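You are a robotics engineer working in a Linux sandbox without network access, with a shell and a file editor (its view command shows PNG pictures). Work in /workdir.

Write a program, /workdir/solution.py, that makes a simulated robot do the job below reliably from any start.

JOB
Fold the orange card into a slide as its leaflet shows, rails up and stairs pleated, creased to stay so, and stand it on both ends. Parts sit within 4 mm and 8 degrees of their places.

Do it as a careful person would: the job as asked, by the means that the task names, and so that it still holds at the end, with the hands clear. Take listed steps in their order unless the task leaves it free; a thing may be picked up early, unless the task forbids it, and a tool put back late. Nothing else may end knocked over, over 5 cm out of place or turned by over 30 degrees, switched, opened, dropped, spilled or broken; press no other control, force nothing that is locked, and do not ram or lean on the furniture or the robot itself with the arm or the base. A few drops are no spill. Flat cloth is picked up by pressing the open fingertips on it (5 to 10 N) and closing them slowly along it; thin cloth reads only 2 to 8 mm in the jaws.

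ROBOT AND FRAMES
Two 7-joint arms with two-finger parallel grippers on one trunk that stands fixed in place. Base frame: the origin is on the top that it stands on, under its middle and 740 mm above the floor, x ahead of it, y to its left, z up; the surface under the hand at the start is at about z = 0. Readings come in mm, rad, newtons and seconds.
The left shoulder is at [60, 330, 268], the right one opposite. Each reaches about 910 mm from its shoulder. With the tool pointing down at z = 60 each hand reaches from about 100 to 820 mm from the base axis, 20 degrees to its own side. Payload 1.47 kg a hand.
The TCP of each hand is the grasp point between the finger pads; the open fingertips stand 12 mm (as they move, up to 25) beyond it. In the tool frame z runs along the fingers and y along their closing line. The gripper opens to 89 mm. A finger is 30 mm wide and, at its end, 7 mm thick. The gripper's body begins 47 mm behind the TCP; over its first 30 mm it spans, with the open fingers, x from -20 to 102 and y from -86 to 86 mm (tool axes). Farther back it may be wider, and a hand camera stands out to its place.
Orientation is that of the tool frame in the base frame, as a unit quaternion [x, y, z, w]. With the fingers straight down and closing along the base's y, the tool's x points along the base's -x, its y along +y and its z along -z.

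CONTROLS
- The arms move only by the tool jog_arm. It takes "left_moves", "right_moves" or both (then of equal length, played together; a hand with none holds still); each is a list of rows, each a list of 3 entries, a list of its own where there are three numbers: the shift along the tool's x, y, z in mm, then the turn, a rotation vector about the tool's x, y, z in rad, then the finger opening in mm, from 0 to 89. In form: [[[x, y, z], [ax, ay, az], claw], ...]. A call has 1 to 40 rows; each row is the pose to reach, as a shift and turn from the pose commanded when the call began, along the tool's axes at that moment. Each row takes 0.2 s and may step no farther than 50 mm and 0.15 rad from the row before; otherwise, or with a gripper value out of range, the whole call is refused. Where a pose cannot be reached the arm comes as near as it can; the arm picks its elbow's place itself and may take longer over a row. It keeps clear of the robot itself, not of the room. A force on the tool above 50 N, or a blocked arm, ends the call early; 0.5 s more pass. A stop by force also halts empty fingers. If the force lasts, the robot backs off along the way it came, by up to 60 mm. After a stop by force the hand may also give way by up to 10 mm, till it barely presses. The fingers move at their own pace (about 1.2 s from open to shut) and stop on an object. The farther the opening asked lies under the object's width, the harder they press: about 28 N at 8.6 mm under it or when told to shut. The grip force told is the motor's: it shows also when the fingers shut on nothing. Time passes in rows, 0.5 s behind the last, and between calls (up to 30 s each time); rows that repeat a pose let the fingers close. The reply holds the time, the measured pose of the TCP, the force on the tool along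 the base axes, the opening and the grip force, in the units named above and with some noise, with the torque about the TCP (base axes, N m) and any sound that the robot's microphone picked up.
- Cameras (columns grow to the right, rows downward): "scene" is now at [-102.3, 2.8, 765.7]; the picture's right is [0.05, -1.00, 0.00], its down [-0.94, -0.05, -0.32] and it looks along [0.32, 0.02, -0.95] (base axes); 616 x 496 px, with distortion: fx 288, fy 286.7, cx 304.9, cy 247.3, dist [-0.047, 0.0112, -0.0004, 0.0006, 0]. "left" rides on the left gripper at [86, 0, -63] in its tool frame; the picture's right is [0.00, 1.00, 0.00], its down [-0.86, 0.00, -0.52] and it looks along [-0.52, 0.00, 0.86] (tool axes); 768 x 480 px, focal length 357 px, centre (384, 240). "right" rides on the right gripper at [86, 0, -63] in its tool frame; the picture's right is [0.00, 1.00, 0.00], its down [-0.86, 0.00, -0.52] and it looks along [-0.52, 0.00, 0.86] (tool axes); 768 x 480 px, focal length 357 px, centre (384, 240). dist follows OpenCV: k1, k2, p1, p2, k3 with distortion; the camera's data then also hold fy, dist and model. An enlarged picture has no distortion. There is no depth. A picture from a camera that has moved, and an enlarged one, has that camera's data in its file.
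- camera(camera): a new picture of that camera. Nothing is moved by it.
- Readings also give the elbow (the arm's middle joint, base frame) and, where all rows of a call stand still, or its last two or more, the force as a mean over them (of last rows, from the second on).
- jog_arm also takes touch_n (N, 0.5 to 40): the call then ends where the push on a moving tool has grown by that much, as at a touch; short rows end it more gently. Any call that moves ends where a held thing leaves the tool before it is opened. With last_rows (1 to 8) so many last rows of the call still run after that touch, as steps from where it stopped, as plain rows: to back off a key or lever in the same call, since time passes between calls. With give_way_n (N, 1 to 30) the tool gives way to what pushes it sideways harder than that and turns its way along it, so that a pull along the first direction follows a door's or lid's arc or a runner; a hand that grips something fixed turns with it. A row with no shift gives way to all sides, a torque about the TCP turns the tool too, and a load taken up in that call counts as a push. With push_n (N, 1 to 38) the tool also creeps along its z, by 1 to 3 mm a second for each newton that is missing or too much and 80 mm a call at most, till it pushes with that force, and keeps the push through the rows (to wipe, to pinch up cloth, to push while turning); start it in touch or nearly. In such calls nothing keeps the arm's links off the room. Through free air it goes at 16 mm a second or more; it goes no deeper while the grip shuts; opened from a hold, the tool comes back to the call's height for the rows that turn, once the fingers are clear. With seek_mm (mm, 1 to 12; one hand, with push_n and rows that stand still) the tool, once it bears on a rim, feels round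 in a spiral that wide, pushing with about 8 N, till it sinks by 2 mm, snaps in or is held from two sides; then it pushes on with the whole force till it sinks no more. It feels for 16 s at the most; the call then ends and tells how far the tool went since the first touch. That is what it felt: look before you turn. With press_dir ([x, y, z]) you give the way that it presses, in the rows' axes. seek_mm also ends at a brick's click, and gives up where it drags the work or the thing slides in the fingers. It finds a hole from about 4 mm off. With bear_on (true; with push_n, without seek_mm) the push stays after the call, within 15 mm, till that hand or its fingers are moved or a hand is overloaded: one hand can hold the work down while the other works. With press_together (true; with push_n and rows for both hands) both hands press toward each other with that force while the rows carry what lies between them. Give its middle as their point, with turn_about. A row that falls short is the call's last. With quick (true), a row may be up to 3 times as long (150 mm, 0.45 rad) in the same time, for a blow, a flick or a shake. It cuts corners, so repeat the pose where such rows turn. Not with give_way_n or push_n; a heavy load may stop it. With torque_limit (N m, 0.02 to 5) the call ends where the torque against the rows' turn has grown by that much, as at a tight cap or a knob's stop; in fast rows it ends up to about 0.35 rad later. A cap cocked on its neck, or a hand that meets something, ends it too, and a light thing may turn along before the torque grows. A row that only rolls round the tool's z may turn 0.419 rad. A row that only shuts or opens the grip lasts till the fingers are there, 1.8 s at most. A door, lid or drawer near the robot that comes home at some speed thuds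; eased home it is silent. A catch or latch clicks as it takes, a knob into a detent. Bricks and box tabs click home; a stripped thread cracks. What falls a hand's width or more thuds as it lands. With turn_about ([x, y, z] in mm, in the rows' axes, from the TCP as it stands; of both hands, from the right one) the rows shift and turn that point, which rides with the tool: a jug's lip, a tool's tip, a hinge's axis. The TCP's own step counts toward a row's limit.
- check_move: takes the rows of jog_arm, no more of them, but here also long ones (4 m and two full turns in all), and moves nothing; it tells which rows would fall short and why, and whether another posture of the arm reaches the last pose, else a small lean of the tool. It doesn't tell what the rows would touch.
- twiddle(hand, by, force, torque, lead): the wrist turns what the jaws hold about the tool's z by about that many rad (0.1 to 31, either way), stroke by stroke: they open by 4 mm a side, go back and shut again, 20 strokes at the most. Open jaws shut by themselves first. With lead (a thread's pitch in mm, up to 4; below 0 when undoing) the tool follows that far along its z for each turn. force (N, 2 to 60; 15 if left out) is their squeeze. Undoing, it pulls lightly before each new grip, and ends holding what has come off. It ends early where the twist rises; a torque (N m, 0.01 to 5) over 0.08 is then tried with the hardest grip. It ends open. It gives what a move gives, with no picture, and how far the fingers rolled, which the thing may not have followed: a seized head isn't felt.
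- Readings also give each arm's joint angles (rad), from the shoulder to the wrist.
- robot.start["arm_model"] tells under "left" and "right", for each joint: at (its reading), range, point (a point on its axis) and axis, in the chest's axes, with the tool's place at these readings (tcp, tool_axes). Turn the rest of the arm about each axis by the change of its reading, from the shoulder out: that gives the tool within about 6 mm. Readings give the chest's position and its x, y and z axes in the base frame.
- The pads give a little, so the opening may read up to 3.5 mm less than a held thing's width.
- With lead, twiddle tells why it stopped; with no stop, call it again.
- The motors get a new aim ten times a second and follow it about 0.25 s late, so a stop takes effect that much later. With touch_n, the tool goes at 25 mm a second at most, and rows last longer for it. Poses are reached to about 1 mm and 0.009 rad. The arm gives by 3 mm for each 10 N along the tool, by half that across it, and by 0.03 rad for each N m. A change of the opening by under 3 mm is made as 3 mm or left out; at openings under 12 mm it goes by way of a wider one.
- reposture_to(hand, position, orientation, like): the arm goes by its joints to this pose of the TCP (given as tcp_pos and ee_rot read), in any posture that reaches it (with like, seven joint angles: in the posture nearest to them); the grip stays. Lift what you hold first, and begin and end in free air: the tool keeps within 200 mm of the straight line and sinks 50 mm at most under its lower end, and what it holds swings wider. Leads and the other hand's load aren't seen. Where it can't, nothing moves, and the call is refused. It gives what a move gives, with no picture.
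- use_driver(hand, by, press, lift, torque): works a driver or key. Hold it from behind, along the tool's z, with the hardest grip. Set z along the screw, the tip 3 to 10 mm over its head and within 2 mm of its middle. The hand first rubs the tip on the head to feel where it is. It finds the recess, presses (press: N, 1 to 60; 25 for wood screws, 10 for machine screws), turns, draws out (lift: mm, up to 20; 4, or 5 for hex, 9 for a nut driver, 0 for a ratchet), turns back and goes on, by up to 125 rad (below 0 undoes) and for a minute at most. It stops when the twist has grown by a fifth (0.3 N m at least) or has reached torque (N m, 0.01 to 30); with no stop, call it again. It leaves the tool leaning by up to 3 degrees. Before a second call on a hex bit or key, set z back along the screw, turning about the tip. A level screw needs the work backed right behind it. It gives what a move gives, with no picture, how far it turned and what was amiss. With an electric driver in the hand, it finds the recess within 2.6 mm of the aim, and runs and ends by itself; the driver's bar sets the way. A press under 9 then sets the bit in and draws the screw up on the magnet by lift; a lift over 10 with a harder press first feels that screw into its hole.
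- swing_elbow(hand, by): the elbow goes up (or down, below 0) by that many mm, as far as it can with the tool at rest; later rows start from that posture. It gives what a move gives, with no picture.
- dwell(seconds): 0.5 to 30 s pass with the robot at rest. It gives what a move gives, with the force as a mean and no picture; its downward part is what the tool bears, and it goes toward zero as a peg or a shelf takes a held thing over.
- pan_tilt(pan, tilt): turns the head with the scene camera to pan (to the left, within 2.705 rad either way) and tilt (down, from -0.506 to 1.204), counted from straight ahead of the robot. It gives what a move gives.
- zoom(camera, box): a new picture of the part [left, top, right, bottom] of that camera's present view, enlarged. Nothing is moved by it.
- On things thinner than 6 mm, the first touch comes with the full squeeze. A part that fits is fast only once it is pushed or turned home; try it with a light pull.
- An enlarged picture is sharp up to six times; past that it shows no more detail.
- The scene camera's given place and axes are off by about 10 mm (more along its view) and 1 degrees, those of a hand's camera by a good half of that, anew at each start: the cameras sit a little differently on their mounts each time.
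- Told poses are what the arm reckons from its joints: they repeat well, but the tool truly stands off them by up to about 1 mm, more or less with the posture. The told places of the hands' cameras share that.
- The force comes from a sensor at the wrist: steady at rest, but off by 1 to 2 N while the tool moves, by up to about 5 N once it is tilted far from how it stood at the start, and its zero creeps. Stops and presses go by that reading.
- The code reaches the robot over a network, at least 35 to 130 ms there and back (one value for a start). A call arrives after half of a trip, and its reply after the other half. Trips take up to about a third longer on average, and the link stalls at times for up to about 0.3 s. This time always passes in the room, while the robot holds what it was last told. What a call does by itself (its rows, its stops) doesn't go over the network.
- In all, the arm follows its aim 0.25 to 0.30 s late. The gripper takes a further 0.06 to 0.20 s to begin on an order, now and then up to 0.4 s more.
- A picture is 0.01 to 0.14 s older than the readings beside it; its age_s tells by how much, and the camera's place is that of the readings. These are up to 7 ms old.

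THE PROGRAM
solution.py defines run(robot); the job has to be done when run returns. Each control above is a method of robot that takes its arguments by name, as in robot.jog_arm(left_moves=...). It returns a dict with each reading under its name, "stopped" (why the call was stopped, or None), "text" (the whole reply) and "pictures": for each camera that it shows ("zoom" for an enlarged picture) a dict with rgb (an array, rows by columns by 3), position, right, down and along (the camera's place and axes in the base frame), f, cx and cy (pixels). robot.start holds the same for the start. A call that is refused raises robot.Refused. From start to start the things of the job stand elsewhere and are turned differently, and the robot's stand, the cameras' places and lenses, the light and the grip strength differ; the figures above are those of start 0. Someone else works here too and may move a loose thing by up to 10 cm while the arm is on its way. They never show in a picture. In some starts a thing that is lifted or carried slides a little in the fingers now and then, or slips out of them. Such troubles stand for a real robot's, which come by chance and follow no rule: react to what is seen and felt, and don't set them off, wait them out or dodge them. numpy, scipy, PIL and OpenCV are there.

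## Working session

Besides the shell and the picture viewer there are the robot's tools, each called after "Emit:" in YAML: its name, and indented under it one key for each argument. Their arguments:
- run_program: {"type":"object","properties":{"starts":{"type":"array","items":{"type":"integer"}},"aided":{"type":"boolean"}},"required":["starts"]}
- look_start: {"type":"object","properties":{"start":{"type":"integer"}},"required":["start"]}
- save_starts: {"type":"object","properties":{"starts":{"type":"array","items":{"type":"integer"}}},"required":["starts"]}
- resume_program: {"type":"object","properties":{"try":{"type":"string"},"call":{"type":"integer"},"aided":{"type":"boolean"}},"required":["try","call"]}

Start 0 reads:
time_s: 0.0
left_tcp_pos: [563.8, 96.5, 260.7]
left_ee_rot: [-0.001, 1.0, 0.0, 0.0]
left_ft_force: [0.0, 0.0, 0.0]
left_ft_torque: [0.0, 0.0, 0.0]
left_finger_gap: 88.8
left_gripper_force: 0.1
left_joint angles: [0.089, 0.291, 0.407, 1.602, -0.119, 1.271, -2.627]
left_elbow: [188.0, 298.0, 534.9]
right_tcp_pos: [495.8, -292.5, 238.2]
right_ee_rot: [0.0, 1.0, 0.0, 0.0]
right_ft_force: [0.0, 0.0, 0.0]
right_ft_torque: [0.0, 0.0, 0.0]
right_finger_gap: 88.8
right_gripper_force: 0.1
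right_joint angles: [-1.422, 0.84, 1.873, 2.075, -0.801, 1.442, -2.426]
right_elbow: [140.0, -527.9, 474.9]
chest position: [-0.0, -0.1, 268.1]
chest axes: [[1.0, 0.0004, 0.0], [-0.0004, 1.0, 0.0], [0.0, 0.0, 1.0]]
head pan, tilt: [0.051, 1.239]
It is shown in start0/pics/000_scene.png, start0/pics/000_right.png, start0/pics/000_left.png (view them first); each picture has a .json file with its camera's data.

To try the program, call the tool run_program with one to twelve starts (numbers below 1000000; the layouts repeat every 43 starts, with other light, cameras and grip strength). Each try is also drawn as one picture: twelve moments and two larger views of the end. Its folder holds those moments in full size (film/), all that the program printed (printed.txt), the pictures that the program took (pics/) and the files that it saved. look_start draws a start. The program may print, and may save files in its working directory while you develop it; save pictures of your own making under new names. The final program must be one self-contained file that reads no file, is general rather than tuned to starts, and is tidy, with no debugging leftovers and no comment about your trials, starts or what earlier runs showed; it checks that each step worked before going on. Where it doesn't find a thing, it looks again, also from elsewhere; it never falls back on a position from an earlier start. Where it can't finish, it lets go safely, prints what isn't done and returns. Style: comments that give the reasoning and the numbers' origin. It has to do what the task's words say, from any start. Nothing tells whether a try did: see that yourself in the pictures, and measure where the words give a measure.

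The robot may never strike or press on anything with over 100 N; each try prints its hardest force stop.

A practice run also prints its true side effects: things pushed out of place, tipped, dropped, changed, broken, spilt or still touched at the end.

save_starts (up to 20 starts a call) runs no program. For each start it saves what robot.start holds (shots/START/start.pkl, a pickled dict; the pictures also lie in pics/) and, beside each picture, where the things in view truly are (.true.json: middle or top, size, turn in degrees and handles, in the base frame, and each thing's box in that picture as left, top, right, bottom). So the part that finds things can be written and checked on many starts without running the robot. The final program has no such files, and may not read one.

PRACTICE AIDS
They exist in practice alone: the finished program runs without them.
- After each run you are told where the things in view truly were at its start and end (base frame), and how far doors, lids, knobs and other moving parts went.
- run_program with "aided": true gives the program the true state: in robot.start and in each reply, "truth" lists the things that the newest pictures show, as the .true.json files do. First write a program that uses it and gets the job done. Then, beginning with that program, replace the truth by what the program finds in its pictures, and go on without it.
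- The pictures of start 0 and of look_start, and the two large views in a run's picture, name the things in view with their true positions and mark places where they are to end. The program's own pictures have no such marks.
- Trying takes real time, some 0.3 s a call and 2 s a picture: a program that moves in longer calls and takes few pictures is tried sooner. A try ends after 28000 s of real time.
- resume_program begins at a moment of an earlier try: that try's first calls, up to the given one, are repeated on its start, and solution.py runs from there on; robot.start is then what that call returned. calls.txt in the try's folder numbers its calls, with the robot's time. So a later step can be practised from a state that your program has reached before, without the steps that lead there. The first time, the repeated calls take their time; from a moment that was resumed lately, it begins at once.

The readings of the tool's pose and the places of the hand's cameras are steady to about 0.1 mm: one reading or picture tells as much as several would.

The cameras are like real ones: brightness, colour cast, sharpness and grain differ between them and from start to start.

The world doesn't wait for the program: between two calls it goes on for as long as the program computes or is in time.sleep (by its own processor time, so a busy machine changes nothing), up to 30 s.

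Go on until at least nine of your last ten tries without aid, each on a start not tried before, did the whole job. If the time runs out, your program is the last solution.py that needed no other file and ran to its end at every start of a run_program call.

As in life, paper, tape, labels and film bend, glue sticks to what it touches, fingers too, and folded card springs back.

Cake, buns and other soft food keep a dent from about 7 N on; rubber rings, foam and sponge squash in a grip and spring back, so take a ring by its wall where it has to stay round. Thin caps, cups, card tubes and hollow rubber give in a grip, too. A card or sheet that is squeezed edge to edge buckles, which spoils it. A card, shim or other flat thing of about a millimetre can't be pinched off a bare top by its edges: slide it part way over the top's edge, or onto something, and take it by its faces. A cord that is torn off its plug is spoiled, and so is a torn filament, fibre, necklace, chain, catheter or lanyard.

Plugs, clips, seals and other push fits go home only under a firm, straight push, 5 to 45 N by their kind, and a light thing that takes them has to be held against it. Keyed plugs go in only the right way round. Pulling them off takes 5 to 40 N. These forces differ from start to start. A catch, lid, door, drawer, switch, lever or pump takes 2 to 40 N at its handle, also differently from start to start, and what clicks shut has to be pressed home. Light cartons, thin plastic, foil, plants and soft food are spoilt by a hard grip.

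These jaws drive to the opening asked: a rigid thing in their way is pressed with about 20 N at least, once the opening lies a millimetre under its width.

```bash
cd /workdir; ls -laR . | head -50; cat start0/pics/*.json; nproc; free -g; python3 -V
```

```text
.:
total 16
drwxr-xr-x  4 agent agent 4096 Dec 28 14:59 .
drwxr-xr-x 22 root  root  4096 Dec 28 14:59 ..
drwxr-xr-x  2 agent agent 4096 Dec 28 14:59 pics
drwxr-xr-x  3 agent agent 4096 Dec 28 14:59 start0

./pics:
total 8
drwxr-xr-x 2 agent agent 4096 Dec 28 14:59 .
drwxr-xr-x 4 agent agent 4096 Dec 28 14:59 ..

./start0:
total 12
drwxr-xr-x 3 agent agent 4096 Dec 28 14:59 .
drwxr-xr-x 4 agent agent 4096 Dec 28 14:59 ..
drwxr-xr-x 2 agent agent 4096 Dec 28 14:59 pics

./start0/pics:
total 1280
drwxr-xr-x 2 agent agent   4096 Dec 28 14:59 .
drwxr-xr-x 3 agent agent   4096 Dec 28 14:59 ..
-rw-r--r-- 1 agent agent    188 Jan  1  1970 000_left.json
-rw-r--r-- 1 agent agent 472443 Jan  1  1970 000_left.png
-rw-r--r-- 1 agent agent    193 Jan  1  1970 000_right.json
-rw-r--r-- 1 agent agent 404415 Jan  1  1970 000_right.png
-rw-r--r-- 1 agent agent    271 Jan  1  1970 000_scene.json
-rw-r--r-- 1 agent agent 409297 Jan  1  1970 000_scene.png
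{"position": [477.5, 95.8, 322.9], "right": [-0.001, 1.0, -0.0], "down": [0.8561, 0.0009, 0.5169], "along": [0.5169, 0.0004, -0.8561], "f": 357.3, "cx": 384.0, "cy": 240.0, "age_s": 0.024}{"position": [409.0, -292.5, 300.7], "right": [-0.0006, 1.0, -0.0005], "down": [0.856, 0.0009, 0.5171], "along": [0.5171, -0.0002, -0.856], "f": 357.3, "cx": 384.0, "cy": 240.0, "age_s": 0.044}{"position": [-102.3, 2.8, 765.7], "right": [0.0503, -0.9987, 0.0], "down": [-0.9446, -0.0476, -0.3248], "along": [0.3244, 0.0164, -0.9458], "f": 288.0, "cx": 304.9, "cy": 247.3, "fy": 286.7, "dist": [-0.047, 0.0112, -0.0004, 0.0006, 0], "model": "radial", "age_s": 0.05}2
               total        used        free      shared  buff/cache   available
Mem:               3           0           3           0           0           3
Swap:              0           0           0
Python 3.13.15
```

View /workdir/start0/pics/000_scene.png

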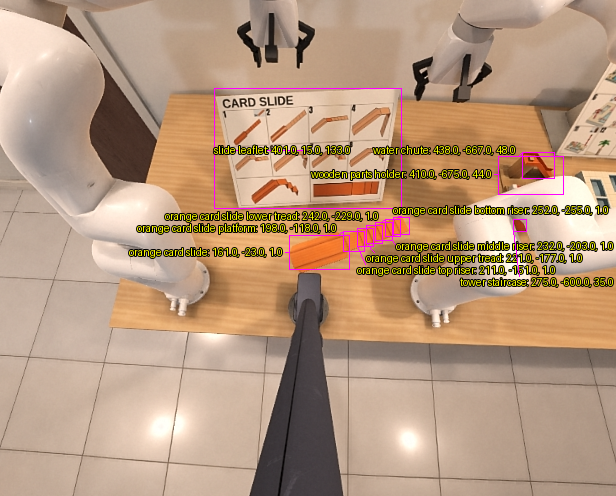

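View /workdir/start0/pics/000_right.png

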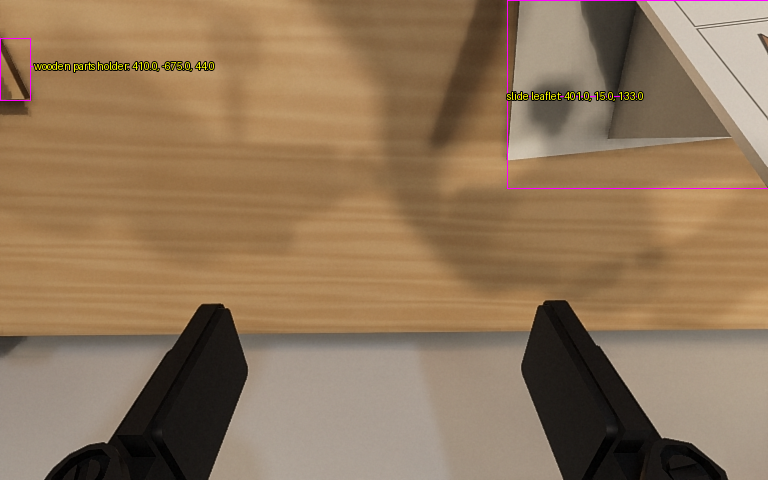

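View /workdir/start0/pics/000_left.png

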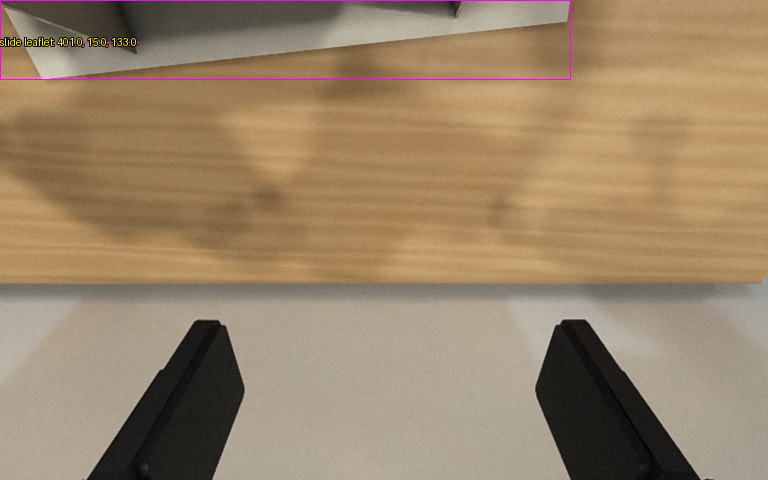

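```bash
cd /workdir; cat > solution.py <<'EOF'
import numpy as np, pickle
from PIL import Image
def run(robot):
    s = robot.start
    print({k:(v if k not in('pictures',) else list(v)) for k,v in s.items()})
    print(dir(robot))
    for i,b in enumerate([[205,80,410,215],[215,105,315,175],[300,100,400,175],[225,140,325,210],[300,140,400,210],[280,200,420,280]]):
        r = robot.zoom(camera='scene', box=b)
        print(r['text'])
        Image.fromarray(r['pictures']['zoom']['rgb']).save(f'z{i}.png')
EOF
```

```text
(no output)
```

Emit:
run_program:
  starts: [0]
  aided: true

```text
start 0: the program ran to its end; ended at 1 s after 6 calls; force stops 0; side effects: none; picture: runs/001_start0/film.png
truly, at the start (base frame, mm): orange card slide middle [161.0, -23.0, 1.0], turned -69.0 degrees; slide leaflet middle [401.0, 15.0, 133.0], turned -84.0 degrees; orange card slide bottom riser middle [252.0, -255.0, 1.0], turned to -0.0 degrees (shut -94.0, open 0.0); orange card slide lower tread middle [242.0, -229.0, 1.0], turned to -0.0 degrees (shut 94.0, open 0.0); orange card slide middle riser middle [232.0, -203.0, 1.0], turned to -0.0 degrees (shut -94.0, open 0.0); orange card slide upper tread middle [221.0, -177.0, 1.0], turned to -0.0 degrees (shut 94.0, open 0.0); orange card slide top riser middle [211.0, -151.0, 1.0], turned to -0.0 degrees (shut -94.0, open 0.0); orange card slide platform middle [198.0, -118.0, 1.0], turned to -0.0 degrees (shut -42.0, open 0.0); water chute middle [438.0, -667.0, 48.0], turned -90.0 degrees; tower staircase middle [275.0, -600.0, 35.0], turned -90.0 degrees; wooden parts holder middle [410.0, -675.0, 44.0], turned -90.0 degrees
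truly, at the end (base frame, mm): orange card slide middle [161.0, -23.0, 1.0], turned -69.0 degrees; slide leaflet middle [401.0, 15.0, 133.0], turned -84.0 degrees; orange card slide bottom riser middle [252.0, -255.0, 1.0], turned to -0.0 degrees (shut -94.0, open 0.0); orange card slide lower tread middle [242.0, -229.0, 1.0], turned to -0.0 degrees (shut 94.0, open 0.0); orange card slide middle riser middle [232.0, -203.0, 1.0], turned to -0.0 degrees (shut -94.0, open 0.0); orange card slide upper tread middle [221.0, -177.0, 1.0], turned to -0.0 degrees (shut 94.0, open 0.0); orange card slide top riser middle [211.0, -151.0, 1.0], turned to -0.0 degrees (shut -94.0, open 0.0); orange card slide platform middle [198.0, -118.0, 1.0], turned to -0.0 degrees (shut -42.0, open 0.0); water chute middle [438.0, -667.0, 48.0], turned -90.0 degrees; tower staircase middle [275.0, -600.0, 35.0], turned -90.0 degrees; wooden parts holder middle [410.0, -675.0, 44.0], turned -90.0 degrees
truly, parts that move: orange card slide bottom riser turns from -94 (shut) to 0 (open) degrees: -0 at the start, -0 to -0 on the way, -0 at the end; orange card slide lower tread turns from 94 (shut) to 0 (open) degrees: -0 at the start, -0 to -0 on the way, -0 at the end; orange card slide middle riser turns from -94 (shut) to 0 (open) degrees: -0 at the start, -0 to -0 on the way, -0 at the end; orange card slide upper tread turns from 94 (shut) to 0 (open) degrees: -0 at the start, -0 to -0 on the way, -0 at the end; orange card slide top riser turns from -94 (shut) to 0 (open) degrees: -0 at the start, -0 to -0 on the way, -0 at the end; orange card slide platform turns from -42 (shut) to 0 (open) degrees: -0 at the start, -0 to -0 on the way, -0 at the end
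p_z': [0.0, 70.0]}, {'name': 'wooden parts holder', 'centre': [410.0, -675.0, 44.0], 'size': [200.0, 105.0, 88.0], 'yaw': -90.0, 'tilt': 0, 'foot_top_z': [0.0, 88.0]}], 'pictures': ['scene', 'right', 'left'], 'arm_model': {'left': {'at': [0.08849, 0.29217, 0.40596, 1.60186, -0.11956, 1.27112, -2.62672], 'range': [[-3.05433, 3.05433], [-2.02458, 2.05949], [-3.05433, 3.05433], [-0.05236, 3.15905], [-3.05433, 3.05433], [-1.65806, 3.10669], [-3.05433, 3.05433]], 'point': [[60.0, 330.0, 0.0], [60.0, 330.0, 0.0], [144.1, 322.5, 280.6], [188.3, 297.8, 266.7], [497.5, 133.7, 239.5], [497.5, 133.7, 239.5], [563.8, 96.3, 142.5]], 'axis': [[0.0, 0.0, -1.0], [0.0884, 0.9961, 0.0], [-0.2869, 0.0255, -0.9576], [0.4578, 0.8817, -0.1137], [-0.8321, 0.47, 0.2943], [0.4919, 0.8707, 0.0002], [-0.0009, 0.0002, 1.0]], 'slides': [False, False, False, False, False, False, False], 'tcp': [563.9, 96.3, -7.3], 'tool_axes': [[-1.0, -0.0006, -0.0009], [-0.0006, 1.0, -0.0002], [0.0009, -0.0002, -1.0]]}, 'right': {'at': [-1.42262, 0.8402, 1.87309, 2.07502, -0.80058, 1.44199, -2.42513], 'range': [[-3.05433, 3.05433], [-2.02458, 2.05949], [-3.05433, 3.05433], [-0.05236, 3.15905], [-3.05433, 3.05433], [-1.65806, 3.10669], [-3.05433, 3.05433]], 'point': [[60.0, -330.0, 0.0], [60.0, -330.0, 0.0], [92.2, -545.8, 195.6], [140.3, -528.1, 207.2], [438.1, -342.4, 216.8], [438.1, -342.4, 216.8], [495.5, -292.5, 119.8]], 'axis': [[0.0, 0.0, 1.0], [0.989, 0.1477, 0.0], [0.11, -0.7366, 0.6673], [-0.3884, 0.5862, 0.711], [0.7479, 0.6513, -0.1283], [-0.6568, 0.754, -0.0011], [0.0009, -0.0007, -1.0]], 'slides': [False, False, False, False, False, False, False], 'tcp': [495.6, -292.6, -30.0], 'tool_axes': [[-1.0, -0.0002, -0.0009], [-0.0002, 1.0, -0.0007], [0.0009, -0.0007, -1.0]]}}}
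['Refused', '__class__', '__delattr__', '__dict__', '__dir__', '__doc__', '__eq__', '__firstlineno__', '__format__', '__ge__', '__getattr__', '__getattribute__', '__getstate__', '__gt__', '__hash__', '__init__', '__init_subclass__', '__le__', '__lt__', '__module__', '__ne__', '__new__', '__reduce__', '__reduce_ex__', '__repr__', '__setattr__', '__sizeof__', '__static_attributes__', '__str__', '__subclasshook__', '__weakref__', '_answer', '_n', 'start']
2.95 times; it has an f, cx and cy of its own
6.07 times; it has an f, cx and cy of its own
6.06 times; it has an f, cx and cy of its own
6.10 times; it has an f, cx and cy of its own
6.10 times; it has an f, cx and cy of its own
4.37 times; it has an f, cx and cy of its own
```

Emit:
save_starts:
  starts: [0,1,2,3,4,5,6,7,8,9,10,11,12,13,14,15,16,17,18,19]

```text
shots/0: start.pkl, pics/000_scene.true.json, pics/000_right.true.json, pics/000_left.true.json
shots/1: start.pkl, pics/000_scene.true.json, pics/000_right.true.json, pics/000_left.true.json
shots/2: start.pkl, pics/000_scene.true.json, pics/000_right.true.json, pics/000_left.true.json
shots/3: start.pkl, pics/000_scene.true.json, pics/000_right.true.json, pics/000_left.true.json
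shots/4: start.pkl, pics/000_scene.true.json, pics/000_right.true.json, pics/000_left.true.json
start 5: the simulator could not run this start; take another
shots/6: start.pkl, pics/000_scene.true.json, pics/000_right.true.json, pics/000_left.true.json
shots/7: start.pkl, pics/000_scene.true.json, pics/000_right.true.json, pics/000_left.true.json
shots/8: start.pkl, pics/000_scene.true.json, pics/000_right.true.json, pics/000_left.true.json
shots/9: start.pkl, pics/000_scene.true.json, pics/000_right.true.json, pics/000_left.true.json
shots/10: start.pkl, pics/000_scene.true.json, pics/000_right.true.json, pics/000_left.true.json
shots/11: start.pkl, pics/000_scene.true.json, pics/000_right.true.json, pics/000_left.true.json
shots/12: start.pkl, pics/000_scene.true.json, pics/000_right.true.json, pics/000_left.true.json
shots/13: start.pkl, pics/000_scene.true.json, pics/000_right.true.json, pics/000_left.true.json
shots/14: start.pkl, pics/000_scene.true.json, pics/000_right.true.json, pics/000_left.true.json
shots/15: start.pkl, pics/000_scene.true.json, pics/000_right.true.json, pics/000_left.true.json
shots/16: start.pkl, pics/000_scene.true.json, pics/000_right.true.json, pics/000_left.true.json
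shots/17: start.pkl, pics/000_scene.true.json, pics/000_right.true.json, pics/000_left.true.json
shots/18: start.pkl, pics/000_scene.true.json, pics/000_right.true.json, pics/000_left.true.json
shots/19: start.pkl, pics/000_scene.true.json, pics/000_right.true.json, pics/000_left.true.json
```

```bash
cd /workdir; ls -R runs/001_start0; cat runs/001_start0/printed.txt | head -c 7000; cat shots/0/pics/000_scene.true.json
```

```text
runs/001_start0:
calls.txt
film
film.png
pics
printed.txt
solution.py
z0.png
z1.png
z2.png
z3.png
z4.png
z5.png

runs/001_start0/film:
00_0s.png
01_0s.png
02_0s.png
03_0s.png
04_0s.png
05_0s.png
06_1s.png
07_1s.png
08_1s.png
09_1s.png
10_1s.png
11_1s.png

runs/001_start0/pics:
000_left.json
000_left.png
000_right.json
000_right.png
000_scene.json
000_scene.png
001_zoom.json
001_zoom.png
002_zoom.json
002_zoom.png
003_zoom.json
003_zoom.png
004_zoom.json
004_zoom.png
005_zoom.json
005_zoom.png
006_zoom.json
006_zoom.png
{'stopped': None, 'text': 'time_s: 0.0\nleft_tcp_pos: [563.8, 96.5, 260.7]\nleft_ee_rot: [-0.001, 1.0, 0.0, 0.0]\nleft_ft_force: [0.0, 0.0, 0.0]\nleft_ft_torque: [0.0, 0.0, 0.0]\nleft_finger_gap: 88.8\nleft_gripper_force: 0.1\nleft_joint angles: [0.089, 0.291, 0.407, 1.602, -0.119, 1.271, -2.627]\nleft_elbow: [188.0, 298.0, 534.9]\nright_tcp_pos: [495.8, -292.5, 238.2]\nright_ee_rot: [0.0, 1.0, 0.0, 0.0]\nright_ft_force: [0.0, 0.0, 0.0]\nright_ft_torque: [0.0, 0.0, 0.0]\nright_finger_gap: 88.8\nright_gripper_force: 0.1\nright_joint angles: [-1.422, 0.84, 1.873, 2.075, -0.801, 1.442, -2.426]\nright_elbow: [140.0, -527.9, 474.9]\nchest position: [-0.0, -0.1, 268.1]\nchest axes: [[1.0, 0.0004, 0.0], [-0.0004, 1.0, 0.0], [0.0, 0.0, 1.0]]\nhead pan, tilt: [0.051, 1.239]', 'time_s': 0.0, 'left_tcp_pos': [563.8, 96.5, 260.7], 'left_ee_rot':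 [-0.001, 1.0, 0.0, 0.0], 'left_ft_force': [0.0, 0.0, 0.0], 'left_ft_torque': [0.0, 0.0, 0.0], 'left_finger_gap': 88.8, 'left_gripper_force': 0.1, 'left_joint angles': [0.089, 0.291, 0.407, 1.602, -0.119, 1.271, -2.627], 'left_elbow': [188.0, 298.0, 534.9], 'right_tcp_pos': [495.8, -292.5, 238.2], 'right_ee_rot': [0.0, 1.0, 0.0, 0.0], 'right_ft_force': [0.0, 0.0, 0.0], 'right_ft_torque': [0.0, 0.0, 0.0], 'right_finger_gap': 88.8, 'right_gripper_force': 0.1, 'right_joint angles': [-1.422, 0.84, 1.873, 2.075, -0.801, 1.442, -2.426], 'right_elbow': [140.0, -527.9, 474.9], 'chest position': [-0.0, -0.1, 268.1], 'chest axes': [[1.0, 0.0004, 0.0], [-0.0004, 1.0, 0.0], [0.0, 0.0, 1.0]], 'head pan, tilt': [0.051, 1.239], 'truth': [{'name': 'orange card slide', 'centre': [161.0, -23.0, 1.0], 'size': [160.0, 48.0, 2.0], 'yaw': -69.0, 'tilt': 0, 'foot_top_z': [0.0, 2.0]}, {'name': 'slide leaflet', 'centre': [401.0, 15.0, 133.0], 'size': [420.0, 193.0, 265.0], 'yaw': -84.0, 'tilt': 0, 'foot_top_z': [0.0, 265.0]}, {'name': 'orange card slide bottom riser', 'centre': [252.0, -255.0, 1.0], 'handles': [[254.0, -261.0, 1.0]], 'moves': 'turns', 'axis': [-0.93, -0.37, 0.0], 'pivot': [247.0, -242.0, 1.0], 'now': -0.0, 'shut_open': [-94.0, 0.0]}, {'name': 'orange card slide lower tread', 'centre': [242.0, -229.0, 1.0], 'moves': 'turns', 'axis': [-0.93, -0.37, 0.0], 'pivot': [237.0, -216.0, 1.0], 'now': -0.0, 'shut_open': [94.0, 0.0]}, {'name': 'orange card slide middle riser', 'centre': [232.0, -203.0, 1.0], 'moves': 'turns', 'axis': [-0.93, -0.37, 0.0], 'pivot': [227.0, -190.0, 1.0], 'now': -0.0, 'shut_open': [-94.0, 0.0]}, {'name': 'orange card slide upper tread', 'centre': [221.0, -177.0, 1.0], 'moves': 'turns', 'axis': [-0.93, -0.37, 0.0], 'pivot': [216.0, -164.0, 1.0], 'now': -0.0, 'shut_open':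 [94.0, 0.0]}, {'name': 'orange card slide top riser', 'centre': [211.0, -151.0, 1.0], 'moves': 'turns', 'axis': [-0.93, -0.37, 0.0], 'pivot': [206.0, -138.0, 1.0], 'now': -0.0, 'shut_open': [-94.0, 0.0]}, {'name': 'orange card slide platform', 'centre': [198.0, -118.0, 1.0], 'moves': 'turns', 'axis': [-0.93, -0.37, 0.0], 'pivot': [190.0, -97.0, 1.0], 'now': -0.0, 'shut_open': [-42.0, 0.0]}, {'name': 'water chute', 'centre': [438.0, -667.0, 48.0], 'size': [140.0, 36.0, 84.0], 'yaw': -90.0, 'tilt': 0, 'foot_top_z': [6.0, 90.0]}, {'name': 'tower staircase', 'centre': [275.0, -600.0, 35.0], 'size': [32.0, 56.0, 70.0], 'yaw': -90.0, 'tilt': 0, 'foot_top_z': [0.0, 70.0]}, {'name': 'wooden parts holder', 'centre': [410.0, -675.0, 44.0], 'size': [200.0, 105.0, 88.0], 'yaw': -90.0, 'tilt': 0, 'foot_top_z': [0.0, 88.0]}], 'pictures': ['scene', 'right', 'left'], 'arm_model': {'left': {'at': [0.08849, 0.29217, 0.40596, 1.60186, -0.11956, 1.27112, -2.62672], 'range': [[-3.05433, 3.05433], [-2.02458, 2.05949], [-3.05433, 3.05433], [-0.05236, 3.15905], [-3.05433, 3.05433], [-1.65806, 3.10669], [-3.05433, 3.05433]], 'point': [[60.0, 330.0, 0.0], [60.0, 330.0, 0.0], [144.1, 322.5, 280.6], [188.3, 297.8, 266.7], [497.5, 133.7, 239.5], [497.5, 133.7, 239.5], [563.8, 96.3, 142.5]], 'axis': [[0.0, 0.0, -1.0], [0.0884, 0.9961, 0.0], [-0.2869, 0.0255, -0.9576], [0.4578, 0.8817, -0.1137], [-0.8321, 0.47, 0.2943], [0.4919, 0.8707, 0.0002], [-0.0009, 0.0002, 1.0]], 'slides': [False, False, False, False, False, False, False], 'tcp': [563.9, 96.3, -7.3], 'tool_axes': [[-1.0, -0.0006, -0.0009], [-0.0006, 1.0, -0.0002], [0.0009, -0.0002, -1.0]]}, 'right': {'at': [-1.42262, 0.8402, 1.87309, 2.07502, -0.80058, 1.44199, -2.42513], 'range': [[-3.05433, 3.05433], [-2.02458, 2.05949], [-3.05433, 3.05433],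 [-0.05236, 3.15905], [-3.05433, 3.05433], [-1.65806, 3.10669], [-3.05433, 3.05433]], 'point': [[60.0, -330.0, 0.0], [60.0, -330.0, 0.0], [92.2, -545.8, 195.6], [140.3, -528.1, 207.2], [438.1, -342.4, 216.8], [438.1, -342.4, 216.8], [495.5, -292.5, 119.8]], 'axis': [[0.0, 0.0, 1.0], [0.989, 0.1477, 0.0], [0.11, -0.7366, 0.6673], [-0.3884, 0.5862, 0.711], [0.7479, 0.6513, -0.1283], [-0.6568, 0.754, -0.0011], [0.0009, -0.0007, -1.0]], 'slides': [False, False, False, False, False, False, False], 'tcp': [495.6, -292.6, -30.0], 'tool_axes': [[-1.0, -0.0002, -0.0009], [-0.0002, 1.0, -0.0007], [0.0009, -0.0007, -1.0]]}}}
['Refused', '__class__', '__delattr__', '__dict__', '__dir__', '__doc__', '__eq__', '__firstlineno__', '__format__', '__ge__', '__getattr__', '__getattribute__', '__getstate__', '__gt__', '__hash__', '__init__', '__init_subclass__', '__le__', '__lt__', '__module__', '__ne__', '__new__', '__reduce__', '__reduce_ex__', '__repr__', '__setattr__', '__sizeof__', '__static_attributes__', '__str__', '__subclasshook__', '__weakref__', '_answer', '_n', 'start']
2.95 times; it has an f, cx and cy of its own
6.07 times; it has an f, cx and cy of its own
6.06 times; it has an f, cx and cy of its own
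6.10 times; it has an f, cx and cy of its own
6.10 times; it has an f, cx and cy of its own
4.37 times; it has an f, cx and cy of its own
{"time_s": 0.0, "things": [{"name": "orange card slide", "centre": [161.0, -23.0, 1.0], "size": [160.0, 48.0, 2.0], "yaw": -69.0, "tilt": 0, "foot_top_z": [0.0, 2.0], "box": [289, 235, 349, 269]}, {"name": "slide leaflet", "centre": [401.0, 15.0, 133.0], "size": [420.0, 193.0, 265.0], "yaw": -84.0, "tilt": 0, "foot_top_z": [0.0, 265.0], "box": [214, 88, 401, 208]}, {"name": "orange card slide bottom riser", "centre": [252.0, -255.0, 1.0], "handles": [[254.0, -261.0, 1.0]], "moves": "turns", "axis": [-0.93, -0.37, 0.0], "pivot": [247.0, -242.0, 1.0], "now": -0.0, "shut_open": [-94.0, 0.0], "box": [393, 217, 409, 234]}, {"name": "orange card slide lower tread", "centre": [242.0, -229.0, 1.0], "moves": "turns", "axis": [-0.93, -0.37, 0.0], "pivot": [237.0, -216.0, 1.0], "now": -0.0, "shut_open": [94.0, 0.0], "box": [385, 219, 400, 236]}, {"name": "orange card slide middle riser", "centre": [232.0, -203.0, 1.0], "moves": "turns", "axis": [-0.93, -0.37, 0.0], "pivot": [227.0, -190.0, 1.0], "now": -0.0, "shut_open": [-94.0, 0.0], "box": [375, 222, 392, 240]}, {"name": "orange card slide upper tread", "centre": [221.0, -177.0, 1.0], "moves": "turns", "axis": [-0.93, -0.37, 0.0], "pivot": [216.0, -164.0, 1.0], "now": -0.0, "shut_open": [94.0, 0.0], "box": [366, 225, 382, 243]}, {"name": "orange card slide top riser", "centre": [211.0, -151.0, 1.0], "moves": "turns", "axis": [-0.93, -0.37, 0.0], "pivot": [206.0, -138.0, 1.0], "now": -0.0, "shut_open": [-94.0, 0.0], "box": [357, 228, 373, 246]}, {"name": "orange card slide platform", "centre": [198.0, -118.0, 1.0], "moves": "turns", "axis": [-0.93, -0.37, 0.0], "pivot": [190.0, -97.0, 1.0], "now":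 -0.0, "shut_open": [-42.0, 0.0], "box": [343, 231, 364, 251]}, {"name": "water chute", "centre": [438.0, -667.0, 48.0], "size": [140.0, 36.0, 84.0], "yaw": -90.0, "tilt": 0, "foot_top_z": [6.0, 90.0], "box": [522, 152, 554, 178]}, {"name": "tower staircase", "centre": [275.0, -600.0, 35.0], "size": [32.0, 56.0, 70.0], "yaw": -90.0, "tilt": 0, "foot_top_z": [0.0, 70.0], "box": [513, 219, 526, 231]}, {"name": "wooden parts holder", "centre": [410.0, -675.0, 44.0], "size": [200.0, 105.0, 88.0], "yaw": -90.0, "tilt": 0, "foot_top_z": [0.0, 88.0], "box": [498, 156, 563, 194]}]}
```

View /workdir/runs/001_start0/z0.png

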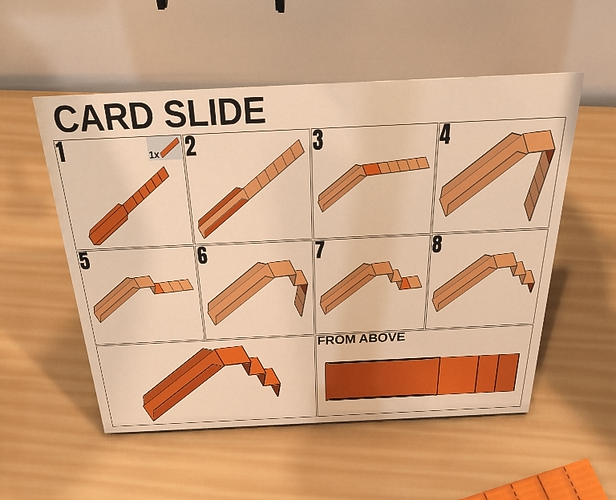

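View /workdir/runs/001_start0/z1.png

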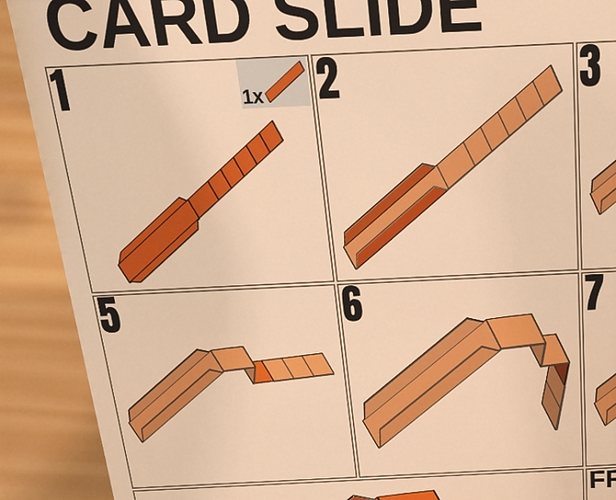

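View /workdir/runs/001_start0/z2.png

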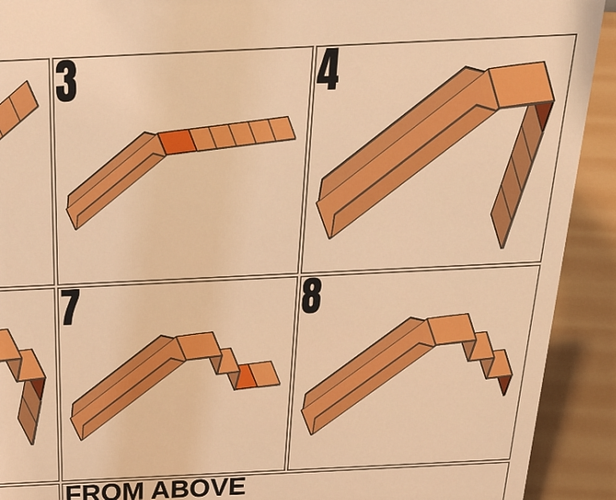

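View /workdir/runs/001_start0/z3.png

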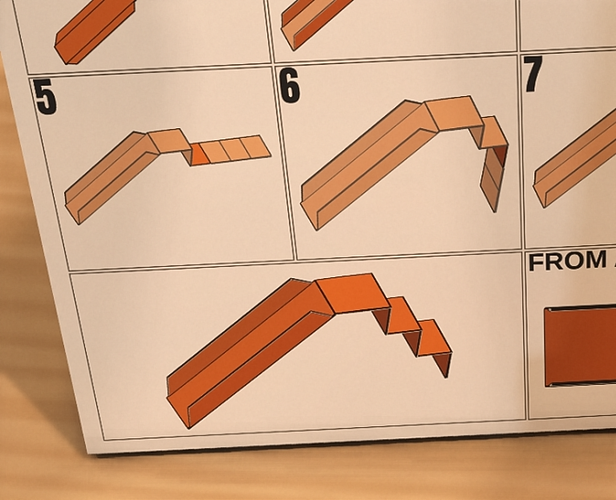

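View /workdir/runs/001_start0/z4.png

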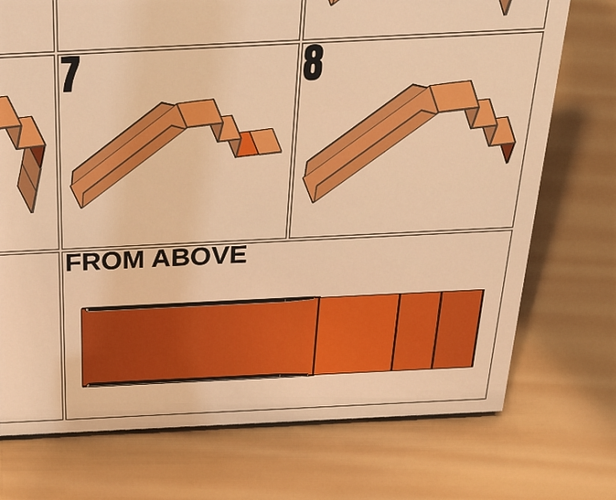

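View /workdir/runs/001_start0/z5.png

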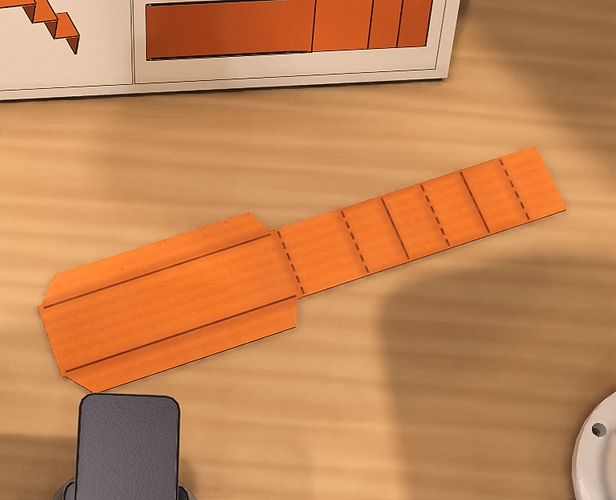

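View /workdir/runs/001_start0/film.png

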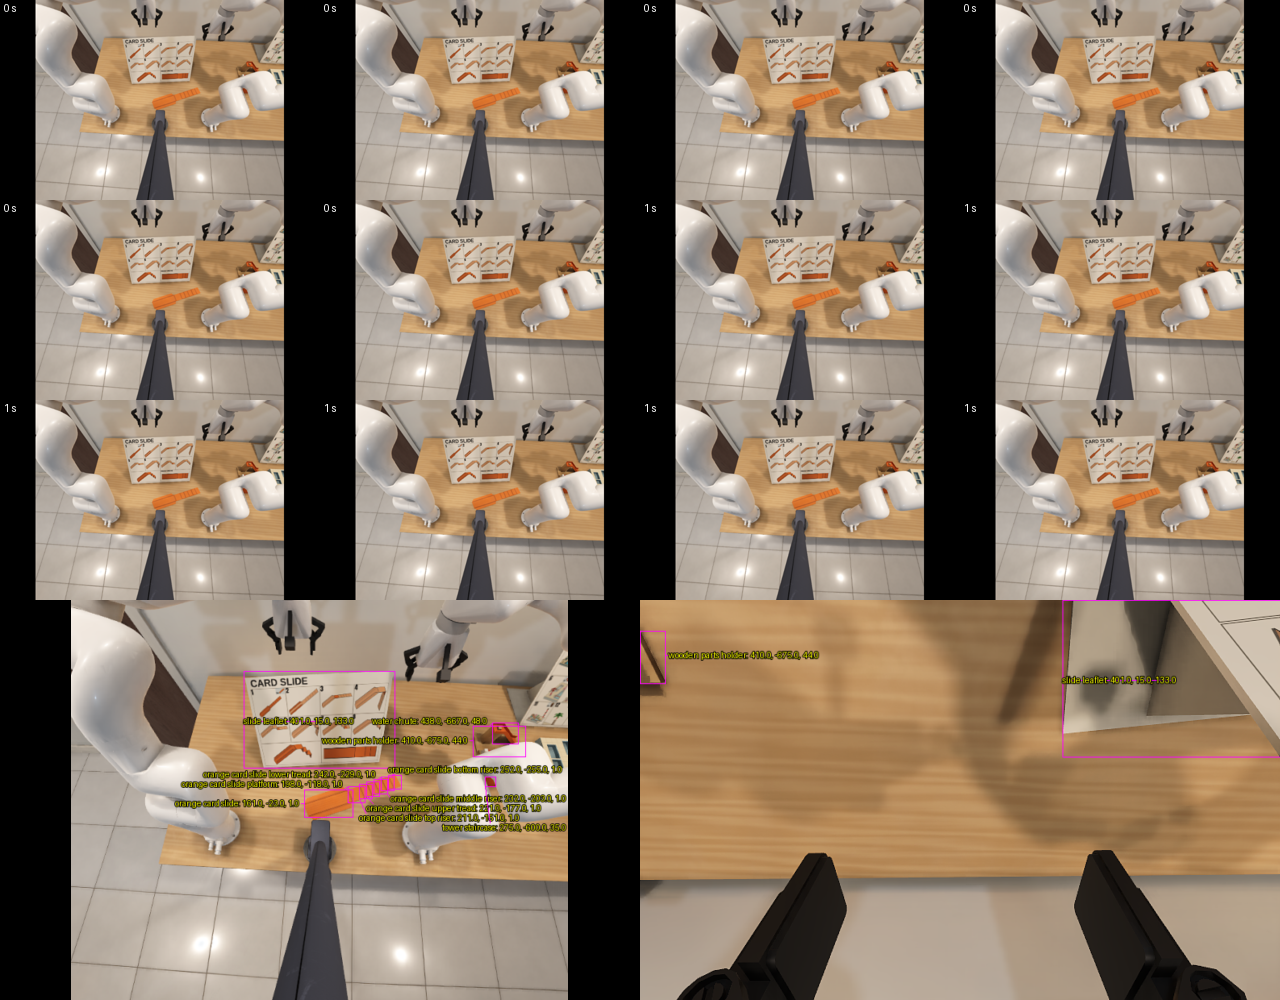

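```bash
cd /workdir; cat > /tmp/a.py <<'EOF'
import json,glob,pickle,numpy as np
from PIL import Image
ims=[]
for i in range(20):
    try: t=json.load(open(f'shots/{i}/pics/000_scene.true.json'))
    except: continue
    s=pickle.load(open(f'shots/{i}/start.pkl','rb'))
    print(i, s['left_tcp_pos'], s['right_tcp_pos'], s['chest position'], s['chest axes'][0], s['head pan, tilt'])
    for th in t['things']:
        if 'moves' in th:
            if 'platform' in th['name'] or 'bottom' in th['name']: print('     ',th['name'],th['centre'],th['pivot'],th['shut_open'])
        else: print('   ',th['name'],th['centre'],th.get('size'),th.get('yaw'))
    ims.append(Image.open(f'shots/{i}/pics/000_scene.png'))
W=Image.new('RGB',(616*3,496*3))
for k,im in enumerate(ims[1:10]): W.paste(im,(616*(k%3),496*(k//3)))
W.save('/tmp/m1.png')
for k,im in enumerate(ims[10:19]): W.paste(im,(616*(k%3),496*(k//3)))
W.save('/tmp/m2.png')
EOF
python3 /tmp/a.py
```

```text
0 [563.8, 96.5, 260.7] [495.8, -292.5, 238.2] [-0.0, -0.1, 268.1] [1.0, 0.0004, 0.0] [0.051, 1.239]
    orange card slide [161.0, -23.0, 1.0] [160.0, 48.0, 2.0] -69.0
    slide leaflet [401.0, 15.0, 133.0] [420.0, 193.0, 265.0] -84.0
      orange card slide bottom riser [252.0, -255.0, 1.0] [247.0, -242.0, 1.0] [-94.0, 0.0]
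      orange card slide platform [198.0, -118.0, 1.0] [190.0, -97.0, 1.0] [-42.0, 0.0]
    water chute [438.0, -667.0, 48.0] [140.0, 36.0, 84.0] -90.0
    tower staircase [275.0, -600.0, 35.0] [32.0, 56.0, 70.0] -90.0
    wooden parts holder [410.0, -675.0, 44.0] [200.0, 105.0, 88.0] -90.0
1 [452.8, 338.3, 251.8] [462.4, -7.2, 312.5] [0.1, 0.2, 267.9] [1.0, 0.0, 0.0] [0.344, 1.148]
    orange card slide [136.0, 42.0, 1.0] [160.0, 48.0, 2.0] -124.0
    slide leaflet [429.0, -17.0, 133.0] [420.0, 193.0, 265.0] -107.0
2 [389.3, 42.7, 311.0] [391.5, -245.6, 323.3] [0.1, -0.1, 268.0] [1.0, 0.0004, 0.0] [0.188, 1.119]
    orange card slide [139.0, -27.0, 1.0] [160.0, 48.0, 2.0] -73.0
    slide leaflet [375.0, 1.0, 133.0] [420.0, 193.0, 265.0] -107.0
      orange card slide bottom riser [212.0, -266.0, 1.0] [208.0, -253.0, 1.0] [-94.0, 0.0]
      orange card slide platform [169.0, -125.0, 1.0] [162.0, -104.0, 1.0] [-42.0, 0.0]
3 [377.3, 102.9, 310.2] [379.0, -265.1, 340.7] [0.1, -0.0, 267.9] [1.0, 0.0004, 0.0] [-0.25, 0.965]
    orange card slide [144.0, -26.0, 1.0] [160.0, 48.0, 2.0] -92.0
    slide leaflet [467.0, -60.0, 133.0] [420.0, 193.0, 265.0] -82.0
      orange card slide bottom riser [135.0, -276.0, 1.0] [136.0, -262.0, 1.0] [-94.0, 0.0]
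      orange card slide platform [141.0, -128.0, 1.0] [141.0, -106.0, 1.0] [-42.0, 0.0]
4 [186.5, 710.0, 343.1] [455.0, 85.4, 296.5] [0.1, -0.1, 268.2] [1.0, -0.0002, 0.0] [0.784, 1.058]
    orange card slide [221.0, 336.0, 1.0] [160.0, 48.0, 2.0] 11.0
    slide leaflet [274.0, -44.0, 133.0] [420.0, 193.0, 265.0] -133.0
      orange card slide bottom riser [466.0, 383.0, 1.0] [453.0, 380.0, 1.0] [-94.0, 0.0]
      orange card slide platform [321.0, 355.0, 1.0] [299.0, 351.0, 1.0] [-42.0, 0.0]
6 [412.4, 490.8, 306.4] [458.2, 66.8, 243.8] [-0.0, 0.1, 268.0] [1.0, 0.0, 0.0] [0.429, 1.112]
    orange card slide [146.0, 121.0, 1.0] [160.0, 48.0, 2.0] -115.0
    slide leaflet [463.0, -61.0, 133.0] [420.0, 193.0, 265.0] -93.0
      orange card slide platform [102.0, 28.0, 1.0] [111.0, 48.0, 1.0] [-42.0, 0.0]
7 [370.5, 277.8, 334.9] [378.8, -100.0, 324.6] [-0.1, -0.1, 268.1] [1.0, 0.0, 0.0] [0.614, 1.201]
    orange card slide [124.0, 27.0, 1.0] [160.0, 48.0, 2.0] -117.0
    slide leaflet [366.0, -76.0, 133.0] [420.0, 193.0, 265.0] -80.0
      orange card slide platform [78.0, -64.0, 1.0] [88.0, -44.0, 1.0] [-42.0, 0.0]
8 [368.3, 382.5, 316.2] [462.3, -18.1, 281.1] [0.0, -0.0, 268.1] [1.0, 0.0004, 0.0] [0.298, 1.251]
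    orange card slide [109.0, 43.0, 1.0] [160.0, 48.0, 2.0] -104.0
    slide leaflet [348.0, -21.0, 133.0] [420.0, 193.0, 265.0] -103.0
9 [492.9, -14.5, 257.2] [354.4, -505.0, 241.6] [0.1, -0.1, 268.1] [1.0, 0.0, 0.0] [-0.696, 1.201]
    orange card slide [100.0, -115.0, 1.0] [160.0, 48.0, 2.0] 73.0
      orange card slide bottom riser [175.0, 124.0, 1.0] [171.0, 110.0, 1.0] [-94.0, 0.0]
      orange card slide platform [131.0, -17.0, 1.0] [124.0, -38.0, 1.0] [-42.0, 0.0]
10 [390.5, -29.6, 332.3] [375.9, -520.2, 343.1] [0.0, -0.0, 268.1] [1.0, 0.0004, 0.0] [-0.161, 1.082]
    orange card slide [120.0, -80.0, 1.0] [160.0, 48.0, 2.0] -82.0
    slide leaflet [410.0, -19.0, 133.0] [420.0, 193.0, 265.0] -90.0
    water chute [438.0, -717.0, 48.0] [140.0, 36.0, 84.0] -90.0
    tower staircase [275.0, -650.0, 35.0] [32.0, 56.0, 70.0] -90.0
    beaded lane line [375.0, -725.0, 23.0] [188.0, 12.0, 30.0] -90.0
    wooden parts holder [410.0, -725.0, 44.0] [200.0, 105.0, 88.0] -90.0
    slide tower [275.0, -730.0, 41.0] [32.0, 32.0, 82.0] -90.0
    wire ladder [283.0, -805.0, 24.0] [30.0, 29.0, 49.0] -90.0
      orange card slide platform [134.0, -181.0, 1.0] [131.0, -159.0, 1.0] [-42.0, 0.0]
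11 [429.0, 173.6, 241.3] [532.7, -328.6, 240.1] [0.0, -0.0, 268.0] [1.0, 0.0004, 0.0] [-0.276, 1.201]
    orange card slide [133.0, -7.0, 1.0] [160.0, 48.0, 2.0] -70.0
    slide leaflet [360.0, -170.0, 133.0] [420.0, 193.0, 265.0] -80.0
    water chute [438.0, -667.0, 48.0] [140.0, 36.0, 84.0] -90.0
      orange card slide bottom riser [218.0, -243.0, 1.0] [213.0, -229.0, 1.0] [-94.0, 0.0]
    wooden parts holder [410.0, -675.0, 44.0] [200.0, 105.0, 88.0] -90.0
    tower staircase [275.0, -600.0, 35.0] [32.0, 56.0, 70.0] -90.0
    beaded lane line [375.0, -675.0, 23.0] [188.0, 12.0, 30.0] -90.0
12 [441.4, 138.4, 260.5] [346.5, -182.7, 332.1] [-0.1, 0.1, 268.1] [1.0, 0.0004, 0.0] [-0.033, 1.148]
    orange card slide [134.0, -11.0, 1.0] [160.0, 48.0, 2.0] -70.0
    slide leaflet [368.0, -93.0, 133.0] [420.0, 193.0, 265.0] -72.0
      orange card slide bottom riser [219.0, -246.0, 1.0] [215.0, -233.0, 1.0] [-94.0, 0.0]
      orange card slide platform [169.0, -107.0, 1.0] [162.0, -86.0, 1.0] [-42.0, 0.0]
13 [396.9, 384.9, 324.8] [391.4, 13.8, 269.0] [-0.1, 0.0, 268.1] [1.0, 0.0004, 0.0] [0.361, 1.127]
    orange card slide [109.0, 47.0, 1.0] [160.0, 48.0, 2.0] -106.0
    slide leaflet [422.0, 103.0, 133.0] [420.0, 193.0, 265.0] -108.0
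      orange card slide platform [82.0, -51.0, 1.0] [88.0, -30.0, 1.0] [-42.0, 0.0]
14 [381.5, 87.9, 285.8] [342.6, -189.7, 341.9] [0.0, 0.1, 268.1] [1.0, 0.0004, 0.0] [0.07, 1.066]
    orange card slide [158.0, -15.0, 1.0] [160.0, 48.0, 2.0] 104.0
    slide leaflet [446.0, -10.0, 133.0] [420.0, 193.0, 265.0] -83.0
      orange card slide platform [133.0, 84.0, 1.0] [139.0, 62.0, 1.0] [-42.0, 0.0]
      orange card slide bottom riser [98.0, 228.0, 1.0] [102.0, 214.0, 1.0] [-94.0, 0.0]
15 [387.4, 510.5, 308.7] [389.4, 42.3, 337.1] [0.0, 0.0, 267.9] [1.0, 0.0004, 0.0] [0.456, 1.243]
    orange card slide [110.0, 168.0, 1.0] [160.0, 48.0, 2.0] 59.0
    slide leaflet [441.0, 122.0, 133.0] [420.0, 193.0, 265.0] -79.0
16 [403.6, 448.0, 292.4] [549.8, -330.4, 216.1] [-0.2, 0.1, 268.0] [1.0, 0.0, 0.0] [0.396, 1.251]
    orange card slide [113.0, 97.0, 1.0] [160.0, 48.0, 2.0] -108.0
    water chute [388.0, -617.0, 48.0] [140.0, 36.0, 84.0] -90.0
    wooden parts holder [360.0, -625.0, 44.0] [200.0, 105.0, 88.0] -90.0
    beaded lane line [325.0, -625.0, 23.0] [188.0, 12.0, 30.0] -90.0
    slide leaflet [328.0, 96.0, 133.0] [420.0, 193.0, 265.0] -85.0
    tower staircase [225.0, -550.0, 35.0] [32.0, 56.0, 70.0] -90.0
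17 [445.0, 126.9, 274.2] [441.2, -218.0, 261.6] [0.0, -0.0, 267.9] [1.0, 0.0004, 0.0] [0.028, 1.192]
    orange card slide [142.0, -19.0, 1.0] [160.0, 48.0, 2.0] -82.0
    slide leaflet [454.0, -41.0, 133.0] [420.0, 193.0, 265.0] -97.0
      orange card slide bottom riser [179.0, -267.0, 1.0] [177.0, -253.0, 1.0] [-94.0, 0.0]
      orange card slide platform [157.0, -120.0, 1.0] [154.0, -98.0, 1.0] [-42.0, 0.0]
18 [349.6, 537.4, 343.3] [390.0, 36.9, 336.6] [0.2, 0.1, 267.9] [1.0, 0.0, 0.0] [0.705, 1.115]
    orange card slide [104.0, 106.0, 1.0] [160.0, 48.0, 2.0] 71.0
    slide leaflet [411.0, 73.0, 133.0] [420.0, 193.0, 265.0] -106.0
      orange card slide bottom riser [184.0, 343.0, 1.0] [179.0, 330.0, 1.0] [-94.0, 0.0]
19 [390.7, -29.2, 330.7] [325.4, -449.6, 273.3] [-0.1, -0.2, 268.0] [1.0, 0.0, 0.0] [-0.583, 1.251]
    orange card slide [54.0, -143.0, 1.0] [160.0, 48.0, 2.0] 70.0
      orange card slide bottom riser [141.0, 91.0, 1.0] [136.0, 78.0, 1.0] [-94.0, 0.0]
      orange card slide platform [89.0, -47.0, 1.0] [81.0, -68.0, 1.0] [-42.0, 0.0]
```

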